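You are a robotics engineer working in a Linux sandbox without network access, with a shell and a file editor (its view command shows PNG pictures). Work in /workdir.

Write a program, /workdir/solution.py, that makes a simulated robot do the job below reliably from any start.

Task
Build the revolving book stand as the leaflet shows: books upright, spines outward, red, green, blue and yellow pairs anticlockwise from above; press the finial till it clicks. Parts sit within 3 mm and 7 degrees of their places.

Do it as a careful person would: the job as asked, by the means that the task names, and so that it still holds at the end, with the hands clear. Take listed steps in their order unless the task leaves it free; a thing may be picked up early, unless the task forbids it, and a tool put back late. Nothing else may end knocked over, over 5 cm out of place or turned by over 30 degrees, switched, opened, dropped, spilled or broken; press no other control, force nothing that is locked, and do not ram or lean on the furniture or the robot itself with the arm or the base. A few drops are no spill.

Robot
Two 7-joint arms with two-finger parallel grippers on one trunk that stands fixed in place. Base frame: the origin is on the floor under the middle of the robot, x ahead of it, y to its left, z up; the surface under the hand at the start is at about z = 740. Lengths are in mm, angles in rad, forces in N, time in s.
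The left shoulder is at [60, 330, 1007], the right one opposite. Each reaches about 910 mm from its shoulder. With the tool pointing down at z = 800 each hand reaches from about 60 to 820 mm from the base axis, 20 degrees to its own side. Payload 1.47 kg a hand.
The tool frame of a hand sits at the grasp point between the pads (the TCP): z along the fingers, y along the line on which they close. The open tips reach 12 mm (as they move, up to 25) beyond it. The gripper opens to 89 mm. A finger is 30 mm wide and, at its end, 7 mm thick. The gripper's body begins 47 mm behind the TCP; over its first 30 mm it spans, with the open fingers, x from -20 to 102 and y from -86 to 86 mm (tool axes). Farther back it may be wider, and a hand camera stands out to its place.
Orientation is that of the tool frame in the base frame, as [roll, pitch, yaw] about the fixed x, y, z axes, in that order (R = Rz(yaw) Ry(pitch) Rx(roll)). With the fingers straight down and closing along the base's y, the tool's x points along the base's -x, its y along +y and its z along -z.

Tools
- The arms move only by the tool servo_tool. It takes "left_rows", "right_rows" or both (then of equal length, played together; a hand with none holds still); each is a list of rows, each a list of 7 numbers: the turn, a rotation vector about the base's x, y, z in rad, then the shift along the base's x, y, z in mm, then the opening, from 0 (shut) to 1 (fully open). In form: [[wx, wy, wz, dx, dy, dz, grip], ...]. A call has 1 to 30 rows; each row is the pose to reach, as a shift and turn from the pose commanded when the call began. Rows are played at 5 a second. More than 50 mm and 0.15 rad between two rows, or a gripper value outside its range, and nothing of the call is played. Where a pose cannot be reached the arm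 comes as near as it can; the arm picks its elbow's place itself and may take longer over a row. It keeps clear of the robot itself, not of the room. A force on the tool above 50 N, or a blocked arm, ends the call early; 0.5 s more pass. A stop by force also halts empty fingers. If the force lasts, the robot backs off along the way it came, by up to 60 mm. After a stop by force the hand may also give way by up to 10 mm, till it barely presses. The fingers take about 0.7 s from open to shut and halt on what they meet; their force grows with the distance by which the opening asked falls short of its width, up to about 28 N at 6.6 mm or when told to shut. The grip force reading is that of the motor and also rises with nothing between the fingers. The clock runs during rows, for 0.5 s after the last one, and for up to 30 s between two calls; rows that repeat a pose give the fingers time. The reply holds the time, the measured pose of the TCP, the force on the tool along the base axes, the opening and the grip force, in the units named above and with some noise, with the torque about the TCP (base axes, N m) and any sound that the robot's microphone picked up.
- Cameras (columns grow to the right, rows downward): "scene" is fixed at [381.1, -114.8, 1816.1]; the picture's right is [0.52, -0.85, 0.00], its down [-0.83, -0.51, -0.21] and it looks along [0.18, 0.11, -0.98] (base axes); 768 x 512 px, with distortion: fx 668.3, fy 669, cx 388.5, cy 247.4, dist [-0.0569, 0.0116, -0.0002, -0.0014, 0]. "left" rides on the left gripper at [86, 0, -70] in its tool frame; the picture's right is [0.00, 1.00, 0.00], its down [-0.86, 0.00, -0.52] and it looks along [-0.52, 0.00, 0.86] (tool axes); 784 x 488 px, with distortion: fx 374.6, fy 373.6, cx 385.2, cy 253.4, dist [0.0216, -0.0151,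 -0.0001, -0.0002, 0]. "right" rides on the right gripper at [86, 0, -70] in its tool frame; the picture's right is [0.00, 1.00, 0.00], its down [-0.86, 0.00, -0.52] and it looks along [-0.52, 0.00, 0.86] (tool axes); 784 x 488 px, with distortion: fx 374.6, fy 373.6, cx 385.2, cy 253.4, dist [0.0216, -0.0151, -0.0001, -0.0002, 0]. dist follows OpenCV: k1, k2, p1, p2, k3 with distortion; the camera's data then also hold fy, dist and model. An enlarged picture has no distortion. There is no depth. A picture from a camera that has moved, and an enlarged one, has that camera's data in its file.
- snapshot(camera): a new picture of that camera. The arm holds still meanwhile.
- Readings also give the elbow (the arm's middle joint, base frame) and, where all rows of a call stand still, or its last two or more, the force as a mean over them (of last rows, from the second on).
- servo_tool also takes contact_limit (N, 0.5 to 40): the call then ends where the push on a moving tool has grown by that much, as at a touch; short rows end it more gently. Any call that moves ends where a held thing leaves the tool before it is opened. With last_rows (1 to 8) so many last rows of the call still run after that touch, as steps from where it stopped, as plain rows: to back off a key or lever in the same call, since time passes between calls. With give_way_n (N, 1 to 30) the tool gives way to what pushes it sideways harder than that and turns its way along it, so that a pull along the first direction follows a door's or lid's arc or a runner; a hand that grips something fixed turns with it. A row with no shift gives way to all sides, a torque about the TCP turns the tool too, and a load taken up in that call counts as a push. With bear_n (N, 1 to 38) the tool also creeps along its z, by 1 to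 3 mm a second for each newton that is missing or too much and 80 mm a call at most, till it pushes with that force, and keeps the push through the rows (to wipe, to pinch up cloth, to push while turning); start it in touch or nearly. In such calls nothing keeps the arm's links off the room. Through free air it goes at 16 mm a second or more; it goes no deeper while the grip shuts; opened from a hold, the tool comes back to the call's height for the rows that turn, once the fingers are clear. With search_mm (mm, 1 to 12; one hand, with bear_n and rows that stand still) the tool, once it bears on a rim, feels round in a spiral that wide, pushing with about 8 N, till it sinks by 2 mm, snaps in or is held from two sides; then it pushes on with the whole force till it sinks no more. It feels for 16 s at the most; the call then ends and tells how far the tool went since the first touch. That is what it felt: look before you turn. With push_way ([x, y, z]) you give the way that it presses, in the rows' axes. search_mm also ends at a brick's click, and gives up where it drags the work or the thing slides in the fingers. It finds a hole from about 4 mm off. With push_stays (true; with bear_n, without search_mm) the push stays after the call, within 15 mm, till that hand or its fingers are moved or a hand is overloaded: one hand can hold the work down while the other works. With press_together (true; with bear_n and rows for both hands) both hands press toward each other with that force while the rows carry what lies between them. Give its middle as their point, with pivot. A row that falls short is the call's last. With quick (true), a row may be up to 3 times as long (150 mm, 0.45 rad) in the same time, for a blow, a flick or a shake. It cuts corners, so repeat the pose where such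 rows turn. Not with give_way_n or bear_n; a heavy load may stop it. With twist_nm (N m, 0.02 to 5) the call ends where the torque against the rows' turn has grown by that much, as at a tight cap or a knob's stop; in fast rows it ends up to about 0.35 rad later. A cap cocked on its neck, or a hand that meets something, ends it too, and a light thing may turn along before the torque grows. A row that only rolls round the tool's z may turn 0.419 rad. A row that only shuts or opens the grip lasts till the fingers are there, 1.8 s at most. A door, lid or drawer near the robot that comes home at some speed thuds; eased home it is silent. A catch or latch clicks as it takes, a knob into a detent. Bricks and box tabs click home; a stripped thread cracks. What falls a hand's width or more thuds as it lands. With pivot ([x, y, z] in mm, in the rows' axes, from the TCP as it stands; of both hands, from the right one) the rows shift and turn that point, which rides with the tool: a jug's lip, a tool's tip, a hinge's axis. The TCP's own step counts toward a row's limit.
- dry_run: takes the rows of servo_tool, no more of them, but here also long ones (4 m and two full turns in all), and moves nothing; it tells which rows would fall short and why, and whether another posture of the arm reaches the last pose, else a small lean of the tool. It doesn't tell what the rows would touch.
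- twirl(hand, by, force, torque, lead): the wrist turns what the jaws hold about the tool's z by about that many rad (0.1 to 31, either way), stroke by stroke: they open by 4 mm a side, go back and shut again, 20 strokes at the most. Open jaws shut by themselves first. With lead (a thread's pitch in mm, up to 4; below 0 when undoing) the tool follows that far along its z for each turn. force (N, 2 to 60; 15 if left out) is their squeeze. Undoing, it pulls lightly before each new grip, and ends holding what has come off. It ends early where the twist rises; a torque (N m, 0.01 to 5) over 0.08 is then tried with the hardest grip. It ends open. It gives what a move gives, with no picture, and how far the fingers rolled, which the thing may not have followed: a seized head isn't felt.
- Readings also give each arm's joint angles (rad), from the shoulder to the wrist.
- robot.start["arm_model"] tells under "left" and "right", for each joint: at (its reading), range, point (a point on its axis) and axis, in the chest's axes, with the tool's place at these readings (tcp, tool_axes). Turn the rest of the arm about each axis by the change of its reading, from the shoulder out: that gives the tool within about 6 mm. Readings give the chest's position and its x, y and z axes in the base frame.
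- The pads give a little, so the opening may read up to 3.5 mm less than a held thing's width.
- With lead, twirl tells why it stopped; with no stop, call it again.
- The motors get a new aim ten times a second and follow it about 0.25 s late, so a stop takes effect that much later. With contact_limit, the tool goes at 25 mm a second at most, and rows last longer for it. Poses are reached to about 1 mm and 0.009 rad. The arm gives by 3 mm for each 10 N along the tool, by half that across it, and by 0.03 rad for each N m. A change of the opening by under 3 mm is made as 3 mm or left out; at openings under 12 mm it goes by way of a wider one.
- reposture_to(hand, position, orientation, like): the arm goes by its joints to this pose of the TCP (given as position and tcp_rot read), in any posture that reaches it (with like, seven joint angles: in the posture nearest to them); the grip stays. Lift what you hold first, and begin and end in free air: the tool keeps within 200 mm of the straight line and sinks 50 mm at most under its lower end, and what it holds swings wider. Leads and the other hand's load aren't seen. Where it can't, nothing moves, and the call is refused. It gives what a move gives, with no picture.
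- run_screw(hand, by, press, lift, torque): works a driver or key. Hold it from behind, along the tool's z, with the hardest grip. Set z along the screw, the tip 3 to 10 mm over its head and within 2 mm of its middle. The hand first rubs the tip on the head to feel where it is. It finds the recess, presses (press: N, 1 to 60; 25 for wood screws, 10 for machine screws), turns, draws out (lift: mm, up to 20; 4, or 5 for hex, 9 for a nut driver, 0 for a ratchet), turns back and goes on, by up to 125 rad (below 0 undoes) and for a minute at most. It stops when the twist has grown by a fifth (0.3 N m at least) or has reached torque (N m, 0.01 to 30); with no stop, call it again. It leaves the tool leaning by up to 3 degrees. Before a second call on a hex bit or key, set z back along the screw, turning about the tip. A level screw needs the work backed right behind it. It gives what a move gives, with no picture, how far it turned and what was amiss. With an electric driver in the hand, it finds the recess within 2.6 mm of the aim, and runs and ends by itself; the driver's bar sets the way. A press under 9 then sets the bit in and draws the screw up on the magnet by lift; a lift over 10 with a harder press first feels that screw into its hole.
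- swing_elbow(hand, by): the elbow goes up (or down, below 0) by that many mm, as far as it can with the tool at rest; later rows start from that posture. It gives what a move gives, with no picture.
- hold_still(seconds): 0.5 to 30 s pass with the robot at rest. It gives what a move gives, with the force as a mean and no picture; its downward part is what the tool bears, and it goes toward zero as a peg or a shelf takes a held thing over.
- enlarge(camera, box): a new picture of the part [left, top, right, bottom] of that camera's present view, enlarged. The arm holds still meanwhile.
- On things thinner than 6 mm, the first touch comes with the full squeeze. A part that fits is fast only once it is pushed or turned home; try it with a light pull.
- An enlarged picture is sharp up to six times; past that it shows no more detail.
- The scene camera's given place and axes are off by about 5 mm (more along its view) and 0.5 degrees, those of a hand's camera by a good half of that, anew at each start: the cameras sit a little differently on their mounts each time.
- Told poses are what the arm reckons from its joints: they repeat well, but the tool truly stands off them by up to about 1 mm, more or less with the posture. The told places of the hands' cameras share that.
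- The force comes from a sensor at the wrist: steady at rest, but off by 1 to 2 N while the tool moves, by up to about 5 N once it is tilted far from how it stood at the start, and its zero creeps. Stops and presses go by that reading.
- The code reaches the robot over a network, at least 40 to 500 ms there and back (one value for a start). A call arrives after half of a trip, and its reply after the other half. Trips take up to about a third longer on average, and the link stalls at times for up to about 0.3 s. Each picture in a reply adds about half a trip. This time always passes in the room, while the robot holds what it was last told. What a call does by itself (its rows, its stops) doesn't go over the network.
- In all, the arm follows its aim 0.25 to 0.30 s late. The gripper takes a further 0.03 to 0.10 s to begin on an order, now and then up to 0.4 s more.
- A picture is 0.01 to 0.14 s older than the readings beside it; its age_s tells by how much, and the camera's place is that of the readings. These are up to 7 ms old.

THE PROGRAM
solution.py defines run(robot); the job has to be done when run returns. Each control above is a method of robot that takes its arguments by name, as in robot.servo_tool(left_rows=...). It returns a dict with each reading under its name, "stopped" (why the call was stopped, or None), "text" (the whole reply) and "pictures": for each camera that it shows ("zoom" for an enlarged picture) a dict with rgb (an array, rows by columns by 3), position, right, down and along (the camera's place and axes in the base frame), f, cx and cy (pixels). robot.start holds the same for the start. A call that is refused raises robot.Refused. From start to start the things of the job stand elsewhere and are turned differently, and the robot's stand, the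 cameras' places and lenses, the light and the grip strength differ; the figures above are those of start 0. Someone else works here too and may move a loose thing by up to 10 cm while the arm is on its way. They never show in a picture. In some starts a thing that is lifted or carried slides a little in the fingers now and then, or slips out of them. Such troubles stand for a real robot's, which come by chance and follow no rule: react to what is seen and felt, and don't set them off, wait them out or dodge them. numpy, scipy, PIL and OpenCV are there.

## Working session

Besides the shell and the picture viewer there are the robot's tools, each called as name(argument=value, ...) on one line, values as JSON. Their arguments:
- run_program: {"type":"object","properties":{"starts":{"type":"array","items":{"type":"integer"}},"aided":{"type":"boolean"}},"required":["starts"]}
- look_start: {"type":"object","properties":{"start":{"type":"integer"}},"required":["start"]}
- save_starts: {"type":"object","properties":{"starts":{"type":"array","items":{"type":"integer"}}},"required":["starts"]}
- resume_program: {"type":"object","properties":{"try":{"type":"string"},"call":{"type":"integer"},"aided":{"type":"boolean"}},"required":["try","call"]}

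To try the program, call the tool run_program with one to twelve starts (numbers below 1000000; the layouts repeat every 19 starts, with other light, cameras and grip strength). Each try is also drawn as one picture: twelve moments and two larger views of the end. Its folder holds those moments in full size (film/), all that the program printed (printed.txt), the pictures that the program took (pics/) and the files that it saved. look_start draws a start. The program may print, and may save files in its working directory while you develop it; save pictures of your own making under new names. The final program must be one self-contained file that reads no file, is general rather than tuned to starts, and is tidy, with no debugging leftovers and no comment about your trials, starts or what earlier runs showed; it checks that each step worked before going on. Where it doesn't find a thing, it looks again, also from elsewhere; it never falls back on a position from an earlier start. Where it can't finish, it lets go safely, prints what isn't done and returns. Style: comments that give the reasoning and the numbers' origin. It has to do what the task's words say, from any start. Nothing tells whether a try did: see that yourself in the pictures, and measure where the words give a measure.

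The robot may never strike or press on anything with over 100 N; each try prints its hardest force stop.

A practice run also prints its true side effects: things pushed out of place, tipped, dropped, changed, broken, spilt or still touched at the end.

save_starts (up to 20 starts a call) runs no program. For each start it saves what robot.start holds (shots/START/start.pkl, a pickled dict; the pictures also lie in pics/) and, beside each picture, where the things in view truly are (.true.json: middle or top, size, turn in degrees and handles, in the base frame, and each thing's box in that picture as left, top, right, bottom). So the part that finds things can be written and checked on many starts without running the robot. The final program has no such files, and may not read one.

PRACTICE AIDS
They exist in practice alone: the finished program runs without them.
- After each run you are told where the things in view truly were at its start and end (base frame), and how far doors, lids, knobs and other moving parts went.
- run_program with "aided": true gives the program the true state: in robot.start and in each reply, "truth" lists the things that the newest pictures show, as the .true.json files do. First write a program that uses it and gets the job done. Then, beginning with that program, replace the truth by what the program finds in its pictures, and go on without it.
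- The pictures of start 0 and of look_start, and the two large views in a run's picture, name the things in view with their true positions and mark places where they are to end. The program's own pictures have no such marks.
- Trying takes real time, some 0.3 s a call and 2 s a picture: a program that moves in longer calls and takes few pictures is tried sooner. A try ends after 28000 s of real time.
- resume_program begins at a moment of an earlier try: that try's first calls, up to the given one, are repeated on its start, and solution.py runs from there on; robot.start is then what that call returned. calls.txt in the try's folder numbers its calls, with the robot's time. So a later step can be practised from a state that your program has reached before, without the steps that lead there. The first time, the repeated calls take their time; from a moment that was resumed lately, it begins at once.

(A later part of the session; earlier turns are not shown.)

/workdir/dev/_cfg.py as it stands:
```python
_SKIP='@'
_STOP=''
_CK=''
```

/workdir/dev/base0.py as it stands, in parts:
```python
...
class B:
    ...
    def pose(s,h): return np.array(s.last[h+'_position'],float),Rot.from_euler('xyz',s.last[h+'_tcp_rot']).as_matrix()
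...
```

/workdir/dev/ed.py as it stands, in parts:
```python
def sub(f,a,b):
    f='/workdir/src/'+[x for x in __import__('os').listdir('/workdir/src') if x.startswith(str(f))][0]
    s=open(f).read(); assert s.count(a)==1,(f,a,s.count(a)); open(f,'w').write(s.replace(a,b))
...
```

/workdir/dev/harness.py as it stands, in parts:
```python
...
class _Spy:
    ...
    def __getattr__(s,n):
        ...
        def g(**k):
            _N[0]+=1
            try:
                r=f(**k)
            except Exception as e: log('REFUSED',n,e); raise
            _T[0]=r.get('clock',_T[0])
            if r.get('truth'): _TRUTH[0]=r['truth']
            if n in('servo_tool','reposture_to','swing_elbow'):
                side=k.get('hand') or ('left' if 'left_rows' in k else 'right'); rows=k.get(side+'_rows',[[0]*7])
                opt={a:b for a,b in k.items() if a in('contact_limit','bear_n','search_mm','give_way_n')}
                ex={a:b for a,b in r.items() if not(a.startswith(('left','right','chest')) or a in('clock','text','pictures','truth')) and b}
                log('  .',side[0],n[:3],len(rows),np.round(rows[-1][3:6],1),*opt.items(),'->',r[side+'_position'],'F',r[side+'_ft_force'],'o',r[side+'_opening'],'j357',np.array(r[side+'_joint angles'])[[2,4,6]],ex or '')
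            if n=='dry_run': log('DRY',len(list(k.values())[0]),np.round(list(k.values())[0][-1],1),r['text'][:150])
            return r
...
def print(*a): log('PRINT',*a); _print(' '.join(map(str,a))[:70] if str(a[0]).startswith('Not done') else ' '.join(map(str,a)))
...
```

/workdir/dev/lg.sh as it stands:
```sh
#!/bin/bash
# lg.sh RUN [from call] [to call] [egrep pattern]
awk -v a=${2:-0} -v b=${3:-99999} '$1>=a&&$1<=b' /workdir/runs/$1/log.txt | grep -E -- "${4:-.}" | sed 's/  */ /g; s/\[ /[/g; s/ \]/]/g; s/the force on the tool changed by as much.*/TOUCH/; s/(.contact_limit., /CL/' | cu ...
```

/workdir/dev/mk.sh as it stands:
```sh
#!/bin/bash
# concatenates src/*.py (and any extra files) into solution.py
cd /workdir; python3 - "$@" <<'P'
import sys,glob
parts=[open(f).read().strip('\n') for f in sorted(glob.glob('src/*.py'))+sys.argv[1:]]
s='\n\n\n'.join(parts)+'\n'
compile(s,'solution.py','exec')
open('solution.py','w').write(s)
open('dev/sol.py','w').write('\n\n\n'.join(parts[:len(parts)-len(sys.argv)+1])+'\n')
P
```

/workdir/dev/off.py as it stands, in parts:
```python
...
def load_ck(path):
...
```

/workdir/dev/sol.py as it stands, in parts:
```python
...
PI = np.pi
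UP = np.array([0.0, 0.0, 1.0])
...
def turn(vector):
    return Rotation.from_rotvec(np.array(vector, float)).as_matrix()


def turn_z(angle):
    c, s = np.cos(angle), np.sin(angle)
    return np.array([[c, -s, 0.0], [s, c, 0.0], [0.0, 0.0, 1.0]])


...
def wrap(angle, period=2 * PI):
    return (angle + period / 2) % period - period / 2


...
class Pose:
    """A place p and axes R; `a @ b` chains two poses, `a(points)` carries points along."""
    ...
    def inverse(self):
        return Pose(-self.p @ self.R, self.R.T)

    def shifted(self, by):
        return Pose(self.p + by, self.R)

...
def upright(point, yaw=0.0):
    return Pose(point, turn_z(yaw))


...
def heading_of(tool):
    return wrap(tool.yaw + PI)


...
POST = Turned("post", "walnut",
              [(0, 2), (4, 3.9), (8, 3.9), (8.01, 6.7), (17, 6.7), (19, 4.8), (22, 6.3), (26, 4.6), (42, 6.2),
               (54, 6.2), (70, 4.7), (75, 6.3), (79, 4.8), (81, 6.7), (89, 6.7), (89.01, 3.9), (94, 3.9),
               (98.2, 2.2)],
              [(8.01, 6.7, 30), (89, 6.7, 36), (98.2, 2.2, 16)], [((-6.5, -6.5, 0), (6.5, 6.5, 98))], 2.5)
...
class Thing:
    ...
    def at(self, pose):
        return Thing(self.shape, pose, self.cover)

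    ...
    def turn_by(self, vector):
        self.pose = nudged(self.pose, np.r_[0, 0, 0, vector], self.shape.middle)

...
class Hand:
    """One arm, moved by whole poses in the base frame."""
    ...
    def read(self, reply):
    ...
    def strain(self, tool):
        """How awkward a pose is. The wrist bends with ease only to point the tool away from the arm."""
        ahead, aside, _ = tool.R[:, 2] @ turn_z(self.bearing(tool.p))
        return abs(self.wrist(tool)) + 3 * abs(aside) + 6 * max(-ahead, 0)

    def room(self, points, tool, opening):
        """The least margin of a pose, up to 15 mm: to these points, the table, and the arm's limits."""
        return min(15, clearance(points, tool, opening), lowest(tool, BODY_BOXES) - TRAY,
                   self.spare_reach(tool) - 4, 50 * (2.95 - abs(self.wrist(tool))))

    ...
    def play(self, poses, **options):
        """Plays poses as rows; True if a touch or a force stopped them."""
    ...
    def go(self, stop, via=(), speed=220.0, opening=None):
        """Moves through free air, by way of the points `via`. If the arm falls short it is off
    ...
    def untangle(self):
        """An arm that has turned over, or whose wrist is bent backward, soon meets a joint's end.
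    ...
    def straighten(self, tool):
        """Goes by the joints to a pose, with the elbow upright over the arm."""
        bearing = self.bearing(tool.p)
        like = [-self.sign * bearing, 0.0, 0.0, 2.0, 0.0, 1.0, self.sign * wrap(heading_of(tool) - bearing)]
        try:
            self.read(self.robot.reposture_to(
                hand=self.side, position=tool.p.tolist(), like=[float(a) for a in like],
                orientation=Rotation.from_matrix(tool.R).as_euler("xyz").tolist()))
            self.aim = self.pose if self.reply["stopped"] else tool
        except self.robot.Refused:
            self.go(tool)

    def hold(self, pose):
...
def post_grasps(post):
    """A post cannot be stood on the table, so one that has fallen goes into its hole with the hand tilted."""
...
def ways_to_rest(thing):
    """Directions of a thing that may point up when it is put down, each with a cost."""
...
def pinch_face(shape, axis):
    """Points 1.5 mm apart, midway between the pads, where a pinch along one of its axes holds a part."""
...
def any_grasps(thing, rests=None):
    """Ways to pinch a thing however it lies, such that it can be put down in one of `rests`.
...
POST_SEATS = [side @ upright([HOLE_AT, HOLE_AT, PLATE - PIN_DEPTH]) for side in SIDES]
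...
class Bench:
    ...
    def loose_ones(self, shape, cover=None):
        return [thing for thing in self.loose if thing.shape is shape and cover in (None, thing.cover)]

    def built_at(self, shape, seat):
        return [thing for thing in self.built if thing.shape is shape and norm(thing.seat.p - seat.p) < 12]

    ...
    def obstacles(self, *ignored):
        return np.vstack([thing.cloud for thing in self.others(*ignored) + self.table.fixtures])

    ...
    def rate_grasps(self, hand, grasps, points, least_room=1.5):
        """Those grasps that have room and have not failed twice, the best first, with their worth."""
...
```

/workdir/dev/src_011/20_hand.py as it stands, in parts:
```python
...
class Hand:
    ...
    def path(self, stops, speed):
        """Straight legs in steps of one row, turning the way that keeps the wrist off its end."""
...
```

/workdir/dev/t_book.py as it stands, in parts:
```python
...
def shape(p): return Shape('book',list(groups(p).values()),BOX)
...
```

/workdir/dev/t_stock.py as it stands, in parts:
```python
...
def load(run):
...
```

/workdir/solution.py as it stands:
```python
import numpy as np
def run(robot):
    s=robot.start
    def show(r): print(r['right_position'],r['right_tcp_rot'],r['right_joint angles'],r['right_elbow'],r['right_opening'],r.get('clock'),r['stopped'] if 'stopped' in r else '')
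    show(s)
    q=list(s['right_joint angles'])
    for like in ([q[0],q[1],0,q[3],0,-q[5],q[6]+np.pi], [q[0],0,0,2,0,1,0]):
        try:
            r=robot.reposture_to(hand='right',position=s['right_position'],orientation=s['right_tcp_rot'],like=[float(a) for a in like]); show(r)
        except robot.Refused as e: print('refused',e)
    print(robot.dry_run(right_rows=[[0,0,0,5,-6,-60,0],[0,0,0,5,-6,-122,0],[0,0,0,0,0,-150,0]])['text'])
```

View /workdir/dev/a.png

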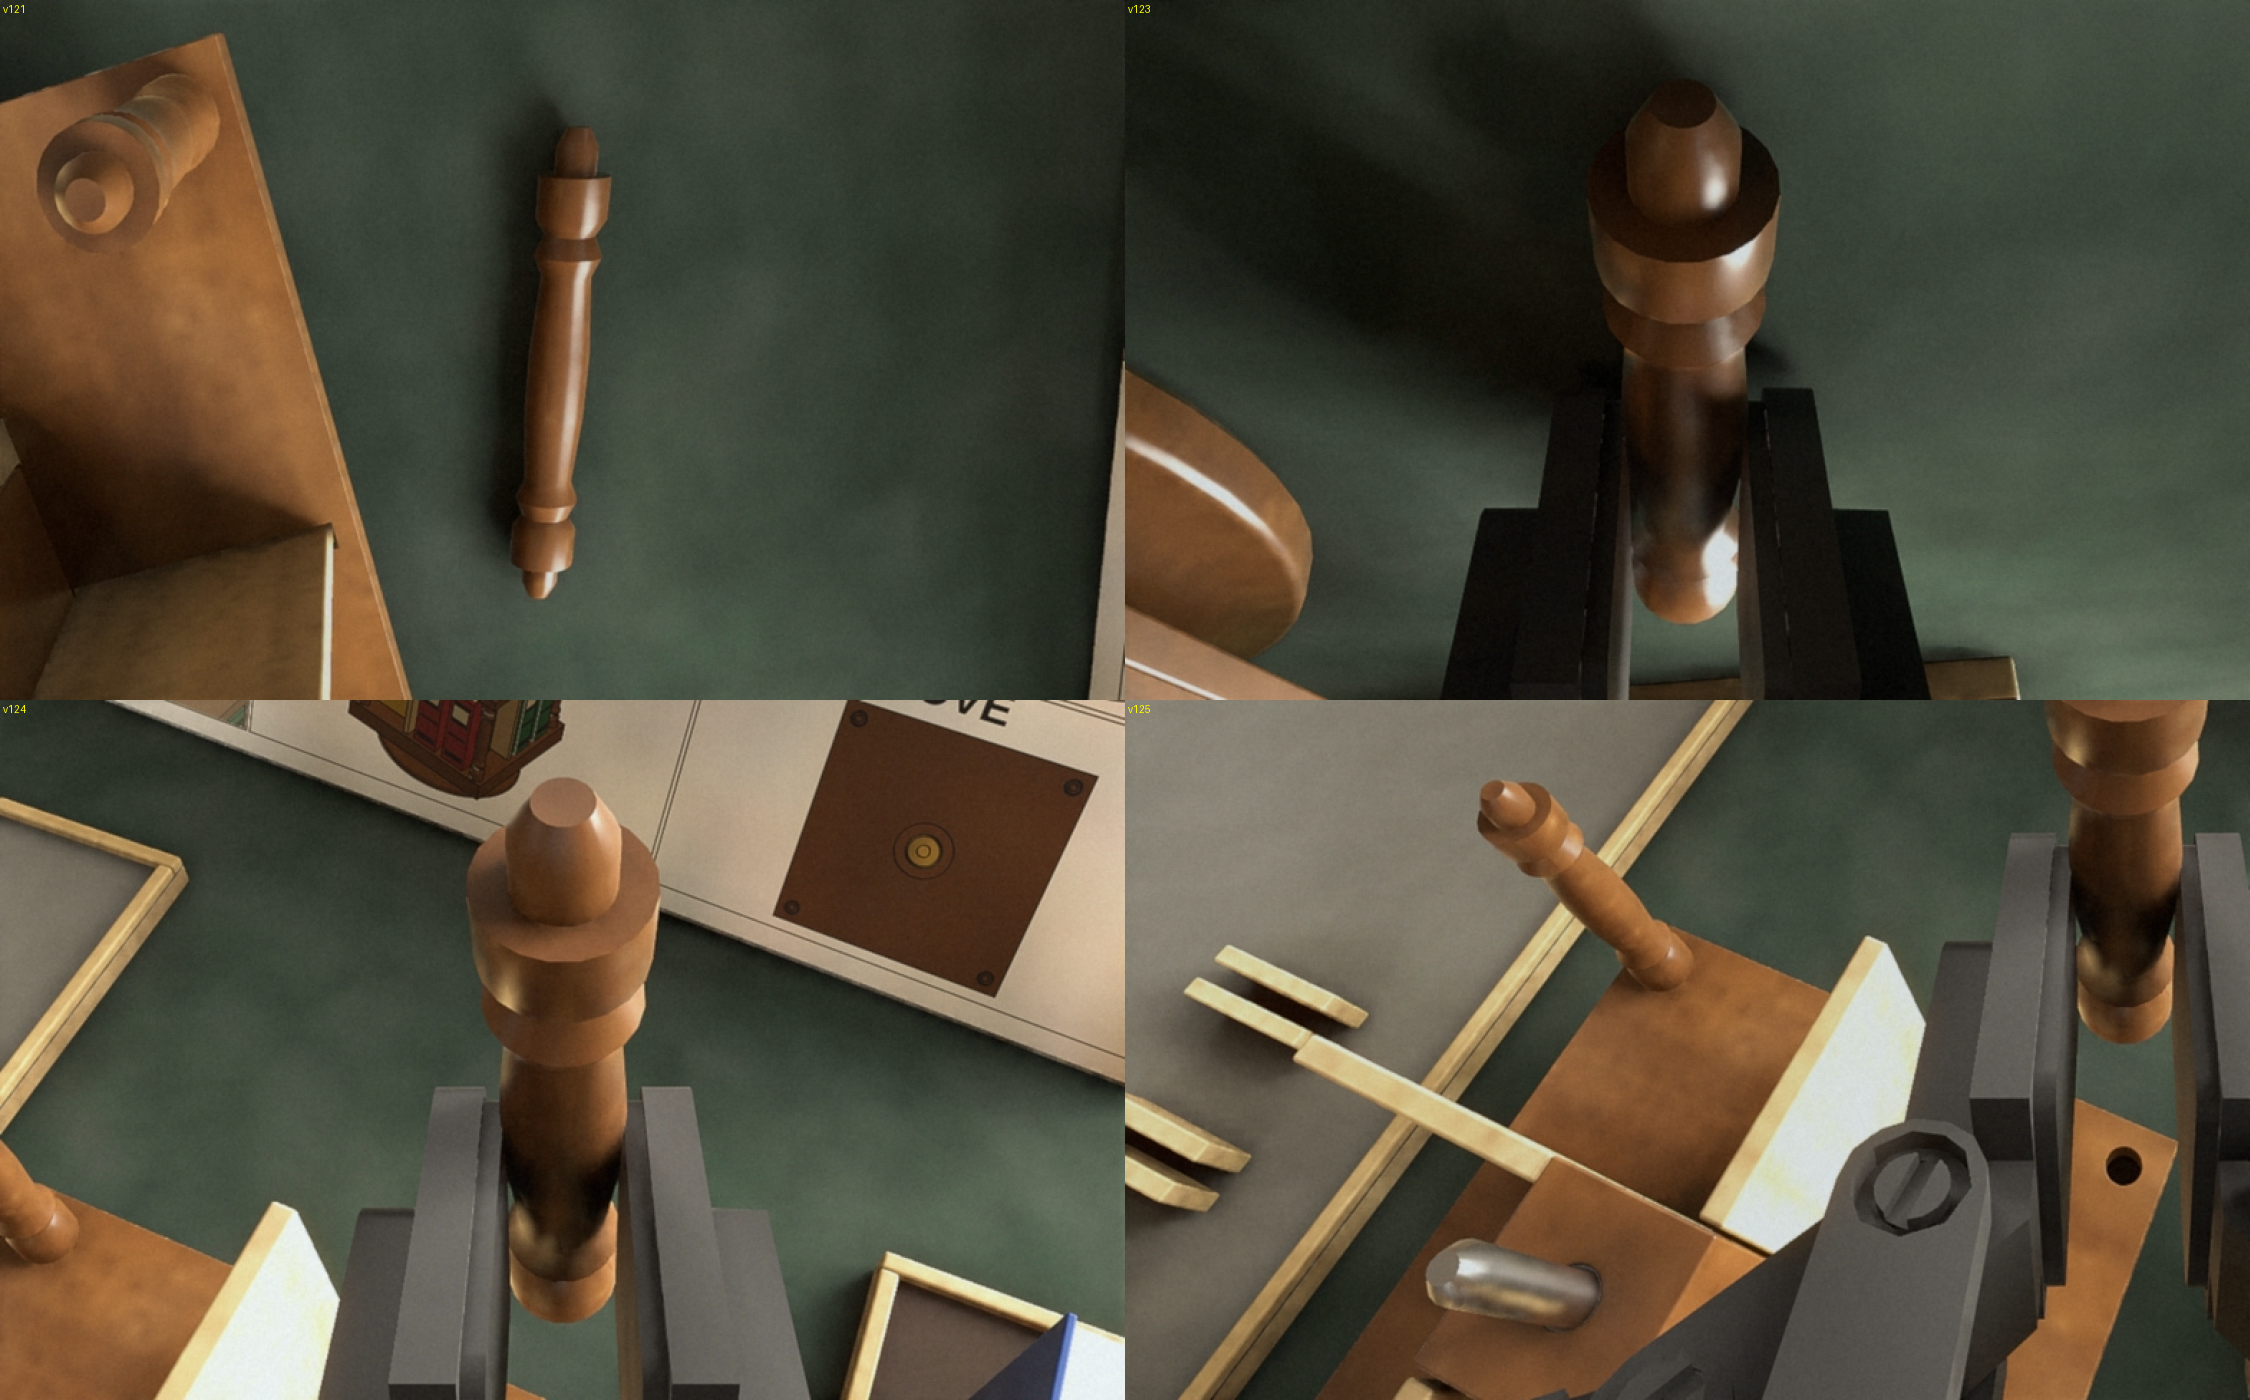

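```bash
cd /workdir && cat src/25_grasp.py; grep -n -A14 "^def gaps_to\|^def clearance\|^BODY_BOXES\|^def finger_boxes\|^def lowest" src/1[02]*.py | cut -d- -f3- | grep -v '^$' | head -70
```

```text
# ---------------------------------------------------------------------------------------------
# Ways to take hold of things.
# ---------------------------------------------------------------------------------------------

# For a standing part: its width where it is gripped, the opening on the way there, and how high
# above its underside the fingertips end.
GRIPS = {FOOT: (8, 30, 105), RING: (36, 46, 1.2), LOWER_DECK: (31, 48, 70), PARTITION: (5, 17, 63),
         POST: (13, 28, 70), BOOK: (24, 33, 52), TOP_DECK: (36, 50, 9.5), FINIAL: (22, 31, 2)}
# The ribbed fingers do not fit between book and partition. So a book is held toward its spine,
# set down too far out (its middle still 6 mm inside the deck's edge) and then pushed in.
BOOK_GRIP, BOOK_OUT = 19.5, 24.0


class Grasp(Pose):
    """A pose of the tool round a thing. `cost` marks a second choice, and `set_tilt` is the tilt
    of the hand at which the thing can be set down again. The last `by_touch` mm of the way down
    are too tight to be planned. A grasp that is `askew` may hold the thing at more than its width."""

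    def __init__(self, tool, width, opening, cost=0.0, set_tilt=0.0, by_touch=0.0, askew=False):
        super().__init__(tool.p, tool.R)
        self.width, self.opening, self.cost = width, opening, cost
        self.set_tilt, self.by_touch, self.askew = set_tilt, by_touch, askew
        self.way = unit(UP - self.R[:, 1] * self.R[2, 1])    # out of the grasp, in the plane of the pads

    def find_way(self, points):
        """Whether the way out is free: 28 mm along it, then up. From under the edge of a deck it
        has to lead back along the fingers."""
        for way in (self.way, -self.R[:, 2]):
            if all(clearance(points, self.shifted(way * min(far, 28) + UP * max(far - 28, 0)), self.opening) > 0.5
                   for far in range(14, 150, 14)):
                self.way = way
                return True
        return False


def top_grasp(thing, heading, along=0.0, higher=0.0):
    """Fingers down along a standing thing; `heading` and `along` count from its own x."""
    width, opening, tips = GRIPS[thing.shape]
    return Grasp(thing.pose @ tool_pose([along, 0, tips + higher + tip_reach(width)], heading),
                 width, opening, cost=higher)


def plain_grasps(thing):
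    ways = 24 if isinstance(thing.shape, Turned) else 4 if thing.shape in (LOWER_DECK, TOP_DECK) else 2
    return [top_grasp(thing, 2 * PI * k / ways) for k in range(ways) if thing.stands]


def book_grasps(book):
    return [top_grasp(book, heading, BOOK_GRIP, higher) for heading in (0, PI) for higher in (0, 8) if book.stands]


def post_grasps(post):
    """A post cannot be stood on the table, so one that has fallen goes into its hole with the hand tilted."""
    if post.pose.R[2, 2] > 0.99:
        return plain_grasps(post)
    grasps, tip = any_grasps(post, [(UP, 0), (-UP, 0)]), post.pose(UP * POST.size[2])
    # Of one that has keeled over in its hole, along a book and onto a partition, only the tip is
    # free. The fingers end 1.5 mm above the books, and their edges at that tip.
    level = DECK_SEAT + PLATE + BOOK.size[2] + 1.5
    if tip[2] > level + 2:
        heading = np.arctan2(*post.pose.R[1::-1, 2])
        place = at_height(tip - 15 * turn_z(heading)[:, 0], level + tip_reach(18))
        grasps += [Grasp(tool_pose(place, heading + half), 10.5, 24, cost=20, by_touch=14) for half in (0, PI)]
    return grasps


def finial_grasps(finial):
    """A lying finial is taken by its base with the bulb toward the camera, so that swinging the
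    camera up stands it upright. Starting 0.26 rad backward keeps the palm off the top deck, and
    the fingers' edges end only 5.5 mm under the finial."""
    if abs(finial.pose.R[2, 2] + FINIAL_DROOP) > 0.15:
        return plain_grasps(finial)
    level = finial.pose @ Pose([0, 0, 7], turn([0, -PI / 2 - FINIAL_DROOP, 0]))
    return [Grasp(level @ tool_pose([0, 0, 0], 0.0, -0.26) @ Pose([3, 0, -20.5]), *GRIPS[FINIAL][:2])]


def work_grasps(thing):
    """The grasps by which a part can be built in."""
    return {BOOK: book_grasps, POST: post_grasps, FINIAL: finial_grasps}.get(thing.shape, plain_grasps)(thing)


def ways_to_rest(thing):
    """Directions of a thing that may point up when it is put down, each with a cost."""
    if isinstance(thing.shape, Turned):
        lying = -np.eye(3)[0]
        return [(up, 0) for up in {RING: (UP, -UP), FINIAL: (UP, lying), POST: (lying,)}[thing.shape]]
    sideways = [(side * axis, 14) for axis in np.eye(3)[:2] for side in (1, -1)]
    return sideways + [(UP, 0), (-UP, 0 if thing.shape in SAME_UPSIDE_DOWN else 20)]


def pinch_face(shape, axis):
    """Points 1.5 mm apart, midway between the pads, where a pinch along one of its axes holds a part."""
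    face = shape.middle + grid(*[[0] if k == axis else np.linspace(-size, size, int(size / 0.75) + 1)
                                 for k, size in enumerate(shape.size / 2)])
    if isinstance(shape, Turned):
        radius = np.interp(face[:, 2], *shape.profile.T)
        face = face[(np.hypot(face[:, 0], face[:, 1]) < 2.5) & (radius > radius.max() - 0.6)]
    return face


def any_grasps(thing, rests=None):
    """Ways to pinch a thing however it lies, such that it can be put down in one of `rests`.
    Near the table the hand can tilt from 0.87 rad camera down to 1.2 rad camera up, so a pinch at one
    tilt and a release at another give the thing a quarter turn."""
    shape, grasps = thing.shape, plain_grasps(thing)
    if shape in BROAD:
        return grasps
    floor, cloud = thing.bottom + 1.2, thing.cloud
    pinches = list(enumerate(thing.pose.R.T))
    if isinstance(shape, Turned) and thing.stands:
        pinches = [(1, thing.pose.R @ turn_z(k * PI / 6)[:, 1]) for k in range(6)]
    for (axis, closing), side, tilt in itertools.product(pinches, (1, -1), (0, -0.45, 0.4, 0.75, 1.05)):
        closing, width = side * closing, shape.size[axis]
        if width > 75 or abs(closing[2]) > 0.72:
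            continue
        down = unit(closing * closing[2] - UP)
        across = np.cross(closing, down)
        R = np.c_[across, closing, down] @ turn([0, tilt, 0])
        ups = [(cost, thing.pose.R @ up) for up, cost in rests or ways_to_rest(thing)]
        ways = [(cost, np.arctan2(up @ R[:, 0], -up @ R[:, 2]), up) for cost, up in ups if abs(up @ closing) < 0.01]
        ways = [(cost + 2 * abs(then - 0.15), then, up) for cost, then, up in ways if -0.87 < then < 1.2]
        if not ways:
            continue
        cost, set_tilt, up = min(ways, key=lambda way: way[0])
        face = thing.pose(pinch_face(shape, axis))
        pads = box_corners(((-15, -width / 2 - 11, -38), (15, width / 2 + 11, 0))) @ R.T
        for along, depth in itertools.product((0, -6, 6, -12, 12, -20, 20), (7, 19, 31)):
            # The fingertips' lowest corner goes `depth` under the face's top, but not into the floor.
            tips = face.mean(0) + along * across + 15 * np.clip(2 * tilt, -1, 1) * R[:, 0]
            tips = tips + down * ((face @ down).min() + depth - ((tips + pads) @ down).max())
            tips = tips + down / down[2] * max(floor - (tips + pads)[:, 2].min(), 0)
            x, _, z = ((face - tips) @ R).T
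            held = face[(abs(x) < 15) & (z < 0) & (z > -38)]
            if len(held) >= 8 and ((tips + pads) @ up).min() > (cloud @ up).min() + 0.8:
                shaky = 25 / np.sqrt(len(held)) + 0.1 * norm(held.mean(0) - thing.middle) + 2 * abs(tilt)
                tool = Pose(tips - tip_reach(width) * R[:, 2], R)
                grasps.append(Grasp(tool, width, width + 9, cost + shaky, set_tilt))
    return grasps


def askew_grasps(thing, spindle):
    """Close by the stand the wide gripper fits only side on, however a round part lies there. Such a
    pinch turns the part or holds it askew, so it serves only to get it out into the open."""
    if thing.shape not in (POST, FINIAL) or thing.top > thing.bottom + 35 or norm(thing.middle - spindle) > 190:
        return []
    grasps, width, cloud = [], GRIPS[thing.shape][0], thing.cloud
    for along, heading, tilt, ahead in itertools.product((0, -32, 32) if thing.shape is POST else (-8, 7),
                                                         np.arange(24) * PI / 12, (-0.4, 0, 1.05), (0, -9, 9, 15)):
        place = thing.middle + along * thing.pose.R[:, 2] + ahead * turn_z(heading)[:, 0]
        tips = tool_pose(at_height(place, thing.bottom + 1.2 + 15 * abs(np.sin(tilt))), heading, tilt)
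        x, y, z = tips.inverse()(cloud).T
        between = abs(y[(abs(x) < 17) & (z < 2)])
        if len(between) > 8 and between.max() < 35:
            opening = 2 * between.max() + 9
            grasps.append(Grasp(tips @ Pose([0, 0, -tip_reach(width)]), width, opening,
                                0.2 * opening + 2 * abs(tilt) + 0.7 * abs(ahead), tilt, askew=True))
    return grasps
src/12_shapes.py:57:def gaps_to(points, pose, boxes):
    """How far each point is from boxes at a pose."""
    q = pose.inverse()(points)
    return np.min([np.linalg.norm(np.maximum(np.maximum(low - q, q - high), 0), axis=1) for low, high in boxes], axis=0)
class Shape:
    """A part's colour, its visible edges, boxes that block the view, and points that fill its bulk."""
    def __init__(self, name, colour, edges, boxes, bulk=None):
        self.name, self.colour, self.boxes = name, colour, boxes
        self.edges = np.vstack([np.zeros((0, 6)), *edges])
        self.cloud = np.vstack([box_points(box, 7) for box in bulk or boxes])
        self.middle = UP * self.cloud[:, 2].max() / 2
src/12_shapes.py:170:def finger_boxes(opening):
    """The fingers' bulk in the tool frame, as one hand's camera shows the other hand."""
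    gap, tip = opening / 2, tip_reach(opening)
    finger = [((-15, gap, tip - 42), (15, gap + 6.5, tip)),                  # the thin end
              ((-8.5, gap, tip - 18), (8.5, gap + 15, tip - 7.5)),           # the rib on its back
              ((-15, gap, tip - 52), (15, gap + 15, tip - 18)),
              ((-15, gap, tip - 55), (15, gap + 20, tip - 41)),              # the linkage
              ((-15, gap + 3, tip - 75), (15, gap + 36, tip - 52)),
              ((-15, gap + 20, tip - 85), (15, min(gap + 60, 86), tip - 62))]
    return finger + [((low[0], -high[1], low[2]), (high[0], -low[1], high[2])) for low, high in finger]
PADS = np.array([0.0, 0.0, 18.0])    # the middle of a grip
# Palm, wrist, camera and the camera's bracket.
60, -85), (28, 60, -47)), ((-53, -55, -300), (42, 55, -83)),
              ((74, -16, -100), (110, 16, -58)), ((30, -10, -130), (90, 10, -80))]
src/12_shapes.py:188:def clearance(points, tool, opening):
    """The gap between the hand at a pose and the nearest of these points, up to 20 mm."""
    own = tool.inverse()(points)
    near = points[((own > (-73, -106, -320)) & (own < (130, 106, 45))).all(1)]
    return gaps_to(near, tool, finger_boxes(opening) + BODY_BOXES).min(initial=20)
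src/12_shapes.py:195:def lowest(pose, boxes):
    return pose(np.vstack([box_corners(box) for box in boxes]))[:, 2].min()
class Thing:
    """A part and where it was last seen or put."""
    def __init__(self, shape, pose, cover=None):
        self.shape, self.pose, self.cover = shape, pose, cover
        self.home = None    # where it was last taken from
        self.seat = None    # its pose on the lower deck, once it is there
    def at(self, pose):
        return Thing(self.shape, pose, self.cover)
```

```bash
cd /workdir && dev/mk.sh && sed -n 1,60p dev/off.py | grep -n "def \|class " ; cat > dev/t1.py <<'E'
import sys; sys.path.insert(0,'dev')
from off import *
job=load_ck('runs/055_start204/ck_395.pkl')
job=job[0] if isinstance(job,tuple) else job
hand=job.right
post=job.loose_ones(POST)[0]
a=np.radians(74.07)
post.pose=Pose([568.91,-181.75,746.7],turn_z(a)@turn([0,PI/2,0]))
pts=job.obstacles(post)
rated=job.rate_grasps(hand,post_grasps(post),pts)
for w,g in rated[:14]:
    t=post.at(post.pose)
    if t.pose.R[:,2]@g.R[:,2]>0: t.turn_by([0,PI,0])
    held=g.inverse()@t.pose
    out=[]
    for k in range(16):
        tool=job.deck.pose@POST_SEATS[3]@upright([0,0,0],2*PI*k/16)@held.inverse()
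        out.append((round(np.degrees(np.arctan2(tool.R[1,2],tool.R[0,2]))),round(hand.room(pts,tool,g.opening),1),round(hand.strain(tool),1)))
    print(round(w,1),g.p.round(),'tilt',round(np.degrees(np.arccos(-g.R[2,2]))),'set',round(g.set_tilt,2),'tcp up post',held.inverse().p.round(), sorted(out,key=lambda o:-o[1])[:5])
E
python3 dev/t1.py | sed 's/np.float64//g'
```

```text
5:class FH:
6:    def __init__(s): s.mount=Pose(); s.balance=np.ones(3); s.opening=0; s.pose=Pose(); s.thing=None
7:def mkview(pic,h=None,opening=0):
9:def overlay(v,items,k=1,crop=None):
18:def score(samples,pose,views,sig=0.2):
22:        class S: outline=staticmethod(samples)
29:class Dump:
30:    def __init__(s,run):
34:    def view(s,i):
37:    def args(s,k):
40:def crop(v,shape,pose,size):
47:def load_ck(path):
51:    def vset(s,d):
55:    class U(pickle.Unpickler):
56:        def persistent_load(s,i): return None if i=='robot' else S[i]
-0.6 [ 582. -137.  770.] tilt 26 set 1.12 tcp up post [-23.  -0.  47.] [(-91, (0.0), (5.9)), (-68, (0.0), (3.9)), (-46, (0.0), (3.2)), (-23, (0.0), (2.2)), (-1, (0.0), (0.8))]
-0.6 [ 582. -137.  770.] tilt 26 set 1.12 tcp up post [-23.  -0.  47.] [(-91, (0.0), (5.9)), (-68, (0.0), (3.9)), (-46, (0.0), (3.2)), (-23, (0.0), (2.2)), (-1, (0.0), (0.8))]
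-0.7 [ 582. -137.  770.] tilt 26 set 1.12 tcp up post [-24.  -0.  47.] [(-91, (0.0), (5.9)), (-68, (0.0), (3.9)), (-46, (0.0), (3.2)), (-23, (0.0), (2.2)), (-1, (0.0), (0.8))]
-2.9 [ 580. -143.  770.] tilt 26 set 1.12 tcp up post [-23.   0.  41.] [(-91, (0.0), (5.9)), (-68, (0.0), (3.9)), (-46, (0.0), (3.2)), (-23, (0.0), (2.2)), (-1, (0.0), (0.8))]
-2.9 [ 580. -143.  770.] tilt 26 set 1.12 tcp up post [-23.   0.  41.] [(-91, (0.0), (5.9)), (-68, (0.0), (3.9)), (-46, (0.0), (3.2)), (-23, (0.0), (2.2)), (-1, (0.0), (0.8))]
-3.0 [ 583. -131.  770.] tilt 26 set 1.12 tcp up post [-24.  -0.  53.] [(-91, (0.0), (5.9)), (-68, (0.0), (3.9)), (-46, (0.0), (3.2)), (-23, (0.0), (2.2)), (-1, (0.0), (0.8))]
-3.1 [ 583. -131.  770.] tilt 26 set 1.12 tcp up post [-23.  -0.  53.] [(-91, (0.0), (5.9)), (-68, (0.0), (3.9)), (-46, (0.0), (3.2)), (-23, (0.0), (2.2)), (-1, (0.0), (0.8))]
-3.1 [ 583. -131.  770.] tilt 26 set 1.12 tcp up post [-23.  -0.  53.] [(-91, (0.0), (5.9)), (-68, (0.0), (3.9)), (-46, (0.0), (3.2)), (-23, (0.0), (2.2)), (-1, (0.0), (0.8))]
-3.3 [ 580. -143.  770.] tilt 26 set 1.12 tcp up post [-24.   0.  41.] [(-91, (0.0), (5.9)), (-68, (0.0), (3.9)), (-46, (0.0), (3.2)), (-23, (0.0), (2.2)), (-1, (0.0), (0.8))]
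```

```bash
cd /workdir && sed -n '/^class Pose/,/^def upright/p' src/10_base.py | head -50; cat dev/ed.py | head -20; python3 - <<'E'
import pickle,glob
s=pickle.load(open(sorted(glob.glob('shots/*/start.pkl'))[0],'rb'))
print([k for k in s], s['chest position'] if 'chest position' in s else None)
print([ (pickle.load(open(f,'rb'))['chest position'],pickle.load(open(f,'rb'))['chest axes'][0]) for f in sorted(glob.glob('shots/*/start.pkl'))[:6]])
print(s['arm_model']['left']['tool_axes'], s['left_tcp_rot'])
E
```

```text
class Pose:
    """A place p and axes R; `a @ b` chains two poses, `a(points)` carries points along."""

    def __init__(self, p=(0, 0, 0), R=np.eye(3)):
        self.p, self.R = np.array(p, float), np.array(R, float)

    def __call__(self, points):
        return np.asarray(points, float) @ self.R.T + self.p

    def __matmul__(self, other):
        return Pose(self(other.p), self.R @ other.R)

    def inverse(self):
        return Pose(-self.p @ self.R, self.R.T)

    def shifted(self, by):
        return Pose(self.p + by, self.R)

    def toward(self, other, share):
        return Pose(self.p + share * (other.p - self.p), turn(share * turn_vector(other.R @ self.R.T)) @ self.R)

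    def angle_to(self, other):
        return norm(turn_vector(self.R @ other.R.T))

    @property
    def yaw(self):
        """Taken from the y axis, which stays level when a hand tilts about its closing line."""
        return float(np.arctan2(-self.R[0, 1], self.R[1, 1]))


def upright(point, yaw=0.0):
def sub(f,a,b):
    f='/workdir/src/'+[x for x in __import__('os').listdir('/workdir/src') if x.startswith(str(f))][0]
    s=open(f).read(); assert s.count(a)==1,(f,a,s.count(a)); open(f,'w').write(s.replace(a,b))
def between(f,a,b,new):
    """replaces from a up to (not including) b; b=None: to the end"""
    f='/workdir/src/'+[x for x in __import__('os').listdir('/workdir/src') if x.startswith(str(f))][0]
    s=open(f).read(); assert s.count(a)==1,(f,a,s.count(a)); i=s.index(a); j=s.index(b,i+1) if b else len(s)
    open(f,'w').write(s[:i]+new+s[j:])
['stopped', 'text', 'clock', 'left_position', 'left_tcp_rot', 'left_ft_force', 'left_moment', 'left_opening', 'left_grasp_force', 'left_joint angles', 'left_elbow', 'right_position', 'right_tcp_rot', 'right_ft_force', 'right_moment', 'right_opening', 'right_grasp_force', 'right_joint angles', 'right_elbow', 'chest position', 'chest axes', 'pictures', 'arm_model'] [0.2, 0.1, 1006.8]
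[([0.2, 0.1, 1006.8], [1.0, 0.0, 0.0]), ([-0.1, -0.1, 1007.0], [1.0, 0.0004, 0.0]), ([-0.1, 0.0, 1007.0], [1.0, 0.0, 0.0]), ([-0.1, 0.1, 1007.0], [1.0, 0.0, 0.0]), ([0.1, -0.0, 1006.9], [1.0, 0.0004, 0.0]), ([-0.0, 0.1, 1006.8], [1.0, 0.0004, 0.0])]
[[-1.0, 0.0003, -0.0001], [0.0003, 1.0, 0.0003], [0.0001, 0.0003, -1.0]] [-3.142, 0.0, -3.142]
```

```bash
cd /workdir && cat > dev/e1.py <<'E'
import sys; sys.path.insert(0,'dev')
from ed import *
sub(20,'''        like = [-self.sign * bearing, 0.0, 0.0, 2.0, 0.0, 1.0, self.sign * wrap(heading_of(tool) - bearing)]
        try:
            self.read(self.robot.reposture_to(
                hand=self.side, position=tool.p.tolist(), like=[float(a) for a in like],
                orientation=Rotation.from_matrix(tool.R).as_euler("xyz").tolist()))
            self.aim = self.pose if self.reply["stopped"] else tool
        except self.robot.Refused:
            self.go(tool)
''','''        like = np.array([-self.sign * bearing, 0, 0, 2, 0, 1, self.sign * wrap(heading_of(tool) - bearing)])
        try:
            self.read(self.robot.reposture_to(hand=self.side, position=tool.p.tolist(), like=like.tolist(),
                                              orientation=Rotation.from_matrix(tool.R).as_euler("xyz").tolist()))
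            self.aim = self.pose if self.reply["stopped"] else tool
        except self.robot.Refused:
            # With a load the robot finds no such way. Rows roll the forearm only while the wrist is bent.
            self.follow(np.r_[like[:4], np.clip(self.joints[4], -2.8, 2.8), 0.7, 0])
            self.follow(like)
            self.go(tool)

    def follow(self, joints):
        """Plays as rows the way that the tool takes, by the arm's model, as the joints go to these angles."""
        model, poses = self.robot.start["arm_model"][self.side], []
        for angles in np.linspace(self.joints, joints, int(abs(joints - self.joints).sum() / 0.08) + 2):
            pose = Pose(model["tcp"], np.transpose(model["tool_axes"]))
            for point, axis, by in reversed(list(zip(model["point"], model["axis"], angles - model["at"]))):
                pose = Pose(point, turn(by * np.array(axis))) @ Pose(point).inverse() @ pose
            poses.append(pose.shifted(self.reply["chest position"]))
        self.play(poses)
        self.aim = self.pose
''')
E
python3 dev/e1.py && python3 - <<'E'
import pickle,glob
s=pickle.load(open(sorted(glob.glob('shots/*/start.pkl'))[0],'rb'))
open('dev/x_model.py','w').write('''_MODEL=%r
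_si=_Spy.__init__
def _si2(s,r):
    _si(s,r); s.start=dict(s.start); s.start.setdefault('arm_model',_MODEL)
_Spy.__init__=_si2
'''%s['arm_model'])
E
sed -i "s/\[\[2,4,6\]\],ex/[[2,4,6,5]],ex/" dev/harness.py
cat > dev/x_unw.py <<'E'
def run(robot):
    robot=_Spy(robot)
    robot.start['pictures']=robot.snapshot(camera='right')['pictures']
    h=Hand(robot,'right'); h.asked_opening=0
    print(h.joints)
    h.untangle(); print(h.joints,h.pose.p)
E
dev/mk.sh dev/_cfg.py dev/harness.py dev/x_model.py dev/x_unw.py
```

```text
(no output)
```

resume_program(try="055_start204", call=447)

```text
start 204: the program ran to its end; ended at 767 s after 13 calls; force stops 0; side effects: stand post2 is still touched; picture: runs/057_start204/film.png
truly, at the start (base frame, mm): weighted foot middle [476.0, -157.0, 818.0], turned 88.0 degrees; bearing ring middle [568.0, 13.0, 752.0], turned 88.0 degrees; lower deck middle [568.0, 193.0, 795.0], turned -90.0 degrees; top deck middle [402.0, 193.0, 759.0], turned -90.0 degrees; partition middle [355.0, 45.0, 792.0], turned -90.0 degrees; turned post middle [380.0, -291.0, 799.0], turned -90.0 degrees; miniature book middle [553.0, -330.0, 783.0], turned 101.0 degrees; miniature book middle [354.0, -539.0, 775.0], turned -159.0 degrees; partition middle [397.0, 45.0, 792.0], turned -90.0 degrees; turned post middle [380.0, -347.0, 799.0], turned -90.0 degrees; miniature book middle [463.0, -288.0, 783.0], turned -94.0 degrees; miniature book middle [645.0, -452.0, 775.0], turned 7.0 degrees; partition middle [439.0, 45.0, 792.0], turned -90.0 degrees; turned post middle [380.0, -403.0, 799.0], turned -90.0 degrees; miniature book middle [502.0, -467.0, 783.0], turned -90.0 degrees; miniature book middle [555.0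, -288.0, 783.0], turned -92.0 degrees
truly, at the end (base frame, mm): weighted foot middle [461.0, -128.0, 818.0], turned 86.0 degrees; lower deck middle [461.0, -128.0, 813.0], turned -90.0 degrees; top deck middle [402.0, 193.0, 759.0], turned -90.0 degrees; partition middle [447.0, -172.0, 816.0], turned -91.0 degrees; turned post middle [397.0, -63.0, 821.0], turned 22.0 degrees; miniature book middle [553.0, -330.0, 783.0], turned 101.0 degrees; miniature book middle [354.0, -539.0, 775.0], turned -159.0 degrees; partition middle [475.0, -85.0, 815.0], turned 90.0 degrees; turned post middle [526.0, -64.0, 821.0], turned -67.0 degrees; miniature book middle [463.0, -288.0, 783.0], turned -94.0 degrees; miniature book middle [645.0, -452.0, 775.0], turned 7.0 degrees; partition middle [504.0, -142.0, 816.0], turned -1.0 degrees; turned post middle [359.0, -243.0, 987.0], turned 72.0 degrees; miniature book middle [502.0, -467.0, 783.0], turned -90.0 degrees; miniature book middle [555.0, -288.0, 783.0], turned -92.0 degrees; partition middle [417.0, -114.0, 815.0], turned -1.0 degrees
[ 0.19 -0.32  0.1   2.6   2.76  0.27 -2.79]
[ 0.77 -0.67 -0.39  2.46 -0.24  1.32  0.14] [ 348.4 -247.7 1007. ]
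```

```bash
cd /workdir && dev/lg.sh 057_start204
```

```text
1 0 PRINT [0.19 -0.32 0.1 2.6 2.76 0.27 -2.79]
2 727 . r ser 9 [-155.6 -44.7 39.1] -> [349.5, -247.2, 1007.1] F [0.2, 0.6, -0.2] o 13.20 j357 [-1.19 2.63 -2.61 -1.33] 
3 728 . r swi 1 [0 0 0] -> [349.4, -247.5, 1007.1] F [0.1, 0.3, -0.2] o 13.20 j357 [-1.16 2.86 -2.91 -1.24] 
4 728 REFUSED reposture_to it found no way there; nothing moved
5 733 . r ser 20 [88. 33.5 5.2] -> [436.8, -214.2, 1012.9] F [-0.2, 0.5, -0.2] o 13.20 j357 [-1.06 2.67 -2.17 -0.91] 
6 738 . r ser 20 [90.4 31.5 34.2] -> [527.4, -182.2, 1046.9] F [-0.1, 0.5, -0.3] o 13.20 j357 [-0.85 2.65 -1.57 -0.49] 
7 742 . r ser 20 [74. 28.2 51.8] -> [600.9, -153.7, 1098.3] F [-0.1, 0.1, -0.5] o 13.20 j357 [-0.43 2.82 -1.15 -0.07] 
8 747 . r ser 20 [50.8 23.4 59.] -> [652.1, -130.6, 1157.6] F [0.0, 0.1, -0.3] o 13.20 j357 [-0.53 2.82 -0.6 0.31] 
9 752 . r ser 19 [24.7 12.8 58.3] -> [676.9, -117.2, 1215.9] F [0.3, 0.4, -0.2] o 13.20 j357 [-0.56 2.79 0. 0.7] 
10 756 . r ser 20 [-60.4 73.1 -53.8] -> [616.5, -45.1, 1161.8] F [0.3, 0.3, 0.1] o 13.20 j357 [-0.53 1.81 -0.03 0.81] 
11 761 . r ser 20 [-63.3 -35.5 -118.5] -> [552.7, -81.0, 1044.4] F [0.0, 0.2, 0.0] o 13.20 j357 [-0.5 0.77 -0.07 0.92] 
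12 765 . r ser 15 [-6.6 -110.7 -49.2] -> [546.6, -191.4, 994.6] F [0.2, 0.3, -0.1] o 13.20 j357 [-0.47 -0.01 -0.1 1.] 
13 767 . r ser 6 [-198.2 -55.9 12.4] -> [348.4, -247.7, 1007.0] F [0.2, -0.2, -0.4] o 13.20 j357 [-0.39 -0.24 0.14 1.32] 
13 767 PRINT [0.77 -0.67 -0.39 2.46 -0.24 1.32 0.14] [348.4 -247.7 1007.]
```

```bash
cd /workdir && cat > dev/e1.py <<'E'
import sys; sys.path.insert(0,'dev')
from ed import *
sub(20,"like = np.array([-self.sign * bearing, 0, 0, 2, 0, 1, self","like = np.array([-self.sign * bearing, -0.2, 0, 2, 0, 1.3, self")
sub(25,'''    """A post cannot be stood on the table, so one that has fallen goes into its hole with the hand tilted."""
''','''    """A post cannot be stood on the table, so one that has fallen goes into its hole with the hand
    tilted. It is held by its upper end, or the palm would come down on a partition."""
''')
sub(25,"any_grasps(post, [(UP, 0), (-UP, 0)]), post","any_grasps(post, 1) + any_grasps(post, -1), post")
sub(25,'''def any_grasps(thing, rests=None):
    """Ways to pinch a thing however it lies, such that it can be put down in one of `rests`.
    Near the table the hand can tilt from 0.87 rad camera down to 1.2 rad camera up, so a pinch at one
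    tilt and a release at another give the thing a quarter turn."""''','''def any_grasps(thing, end=0):
    """Ways to pinch a thing however it lies, such that it can be put down again; or to pinch one `end`
    of it (1 or -1), such that this can be turned upward. Near the table the hand can tilt from 0.87 rad
    camera down to 1.2 rad camera up, so a pinch at one tilt and a release at another make a quarter turn."""''')
sub(25,"for up, cost in rests or ways_to_rest(thing)]","for up, cost in ([(end * UP, 0)] if end else ways_to_rest(thing))]")
sub(25,'''        face = thing.pose(pinch_face(shape, axis))
''','''        face = pinch_face(shape, axis)
        face = thing.pose(face[(face - shape.middle)[:, 2] * end > 30] if end else face)
''')
E
python3 dev/e1.py && dev/mk.sh && cat > dev/t1.py <<'E'
import sys; sys.path.insert(0,'dev')
from off import *
job=load_ck('runs/055_start204/ck_395.pkl')
job=job[0] if isinstance(job,tuple) else job
hand=job.right
post=job.loose_ones(POST)[0]
for ang,pos in ((74,[568.91,-181.75,746.7]),(20,[568.91,-181.75,746.7]),(120,[620,-181.75,746.7])):
  a=np.radians(ang)
  post.pose=Pose(pos,turn_z(a)@turn([0,PI/2,0]))
  pts=job.obstacles(post)
  rated=job.rate_grasps(hand,post_grasps(post),pts)
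  print(ang,len(rated)); seen=set()
  for w,g in rated:
    t=post.at(post.pose)
    if t.pose.R[:,2]@g.R[:,2]>0: t.turn_by([0,PI,0])
    held=g.inverse()@t.pose
    key=(round(g.set_tilt,1),round(held.inverse().p[2]/5))
    if key in seen or len(seen)>9: continue
    seen.add(key)
    res=[]
    for side in range(4):
        P=job.obstacles(post,*job.built_at(POST,POST_SEATS[side]))
        out=[]
        for k in range(16):
            tool=job.deck.pose@POST_SEATS[side]@upright([0,0,0],2*PI*k/16)@held.inverse()
            out.append((round(np.degrees(np.arctan2(tool.R[1,2],tool.R[0,2]))),float(round(hand.room(P,tool,g.opening),1)),float(round(hand.strain(tool),1))))
        res.append(max(out,key=lambda o:min(o[1],10)-0.3*o[2]))
    print(' ',round(w,1),'tilt',round(np.degrees(np.arccos(-g.R[2,2]))),'set',round(g.set_tilt,2),'tcp',held.inverse().p.round(),res)
E
python3 dev/t1.py | sed 's/np.float64//g'
```

```text
74 0
20 0
120 12
  4.9 tilt 26 set 1.12 tcp [24. -0. 84.] [(-68, 15.0, 5.1), (22, 15.0, 0.8), (22, 15.0, 0.3), (67, 15.0, 3.4)]
  4.4 tilt 26 set 1.12 tcp [23.  0. 90.] [(-68, 15.0, 5.1), (22, 15.0, 0.8), (22, 15.0, 0.3), (67, 15.0, 3.4)]
  -1.7 tilt 43 set -0.82 tcp [23.  0. 91.] [(112, 13.7, 3.5), (-46, 15.0, 4.1), (44, 15.0, 3.3), (22, 11.9, 2.9)]
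  -5.2 tilt 43 set -0.82 tcp [23.  0. 97.] [(112, 15.0, 3.5), (-46, 15.0, 4.1), (44, 15.0, 3.3), (22, 11.9, 2.9)]
```

```bash
cd /workdir && cat >> dev/t1.py <<'E'
for w,g in (rated[0],[r for r in rated if r[1].set_tilt<0][0]):
    t=post.at(post.pose)
    if t.pose.R[:,2]@g.R[:,2]>0: t.turn_by([0,PI,0])
    held=g.inverse()@t.pose
    for side in range(4):
        P=job.obstacles(post,*job.built_at(POST,POST_SEATS[side]))
        out=[]
        for k in range(16):
            tool=job.deck.pose@POST_SEATS[side]@upright([0,0,0],2*PI*k/16)@held.inverse()
            out.append((round(np.degrees(np.arctan2(tool.R[1,2],tool.R[0,2]))),round(hand.room(P,tool,g.opening)),float(round(hand.strain(tool),1))))
        print(side,[o for o in sorted(out) if -70<o[0]<115])
E
python3 dev/t1.py | tail -8; grep -l "PICK post.*set \(1\.\|-0\.[5-9]\)" runs/*/log.txt | tr '\n' ' '
```

```text
0 [(-68, 15, 5.1), (-46, 1, 3.7), (-23, 0, 2.8), (-1, 0, 1.6), (22, 0, 0.6), (44, 0, 1.3), (67, 0, 2.7), (89, 0, 3.8), (112, 0, 4.5)]
1 [(-68, 15, 5.9), (-46, 15, 3.9), (-23, 15, 3.2), (-1, 15, 2.2), (22, 15, 0.8), (44, 1, 0.7), (67, 0, 2.2), (89, 0, 3.4), (112, 0, 4.3)]
2 [(-68, 0, 4.4), (-46, 2, 3.5), (-23, 15, 2.5), (-1, 15, 1.2), (22, 15, 0.3), (44, 15, 1.8), (67, 15, 3.1), (89, 15, 4.1), (112, 15, 4.9)]
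3 [(-68, 0, 3.9), (-46, 0, 3.2), (-23, 0, 2.2), (-1, 0, 0.8), (22, 0, 0.7), (44, 2, 2.2), (67, 15, 3.4), (89, 15, 4.3), (112, 15, 5.5)]
0 [(-68, 15, 4.7), (-46, 5, 4.3), (-23, 0, 4.3), (-1, 0, 4.1), (22, 0, 3.3), (44, 0, 3.1), (67, 0, 3.5), (89, 0, 3.7), (112, 14, 3.5)]
1 [(-68, 15, 5.1), (-46, 15, 4.1), (-23, 15, 4.3), (-1, 10, 4.2), (22, -9, 3.8), (44, 5, 2.9), (67, 0, 3.4), (89, 0, 3.6), (112, 0, 3.6)]
2 [(-68, 13, 4.3), (-46, 12, 4.3), (-23, 15, 4.3), (-1, -5, 4.0), (22, 6, 2.8), (44, 15, 3.3), (67, 15, 3.6), (89, 15, 3.7), (112, 9, 3.6)]
3 [(-68, 0, 4.1), (-46, 0, 4.3), (-23, 0, 4.2), (-1, -9, 3.8), (22, 12, 2.9), (44, 9, 3.4), (67, 8, 3.6), (89, 7, 3.6), (112, 6, 3.9)]
runs/022_start66/log.txt runs/027_start87/log.txt runs/031_start113/log.txt runs/031_start122/log.txt runs/038_start133/log.txt runs/039_start129/log.txt runs/040_start137/log.txt runs/040_start143/log.txt runs/041_start157/log.txt runs/047_start167/log.txt runs/047_start171/log.txt runs/050_start163/log.txt runs/051_start163/log.txt runs/055_start203/log.txt runs/055_start204/log.txt 
```

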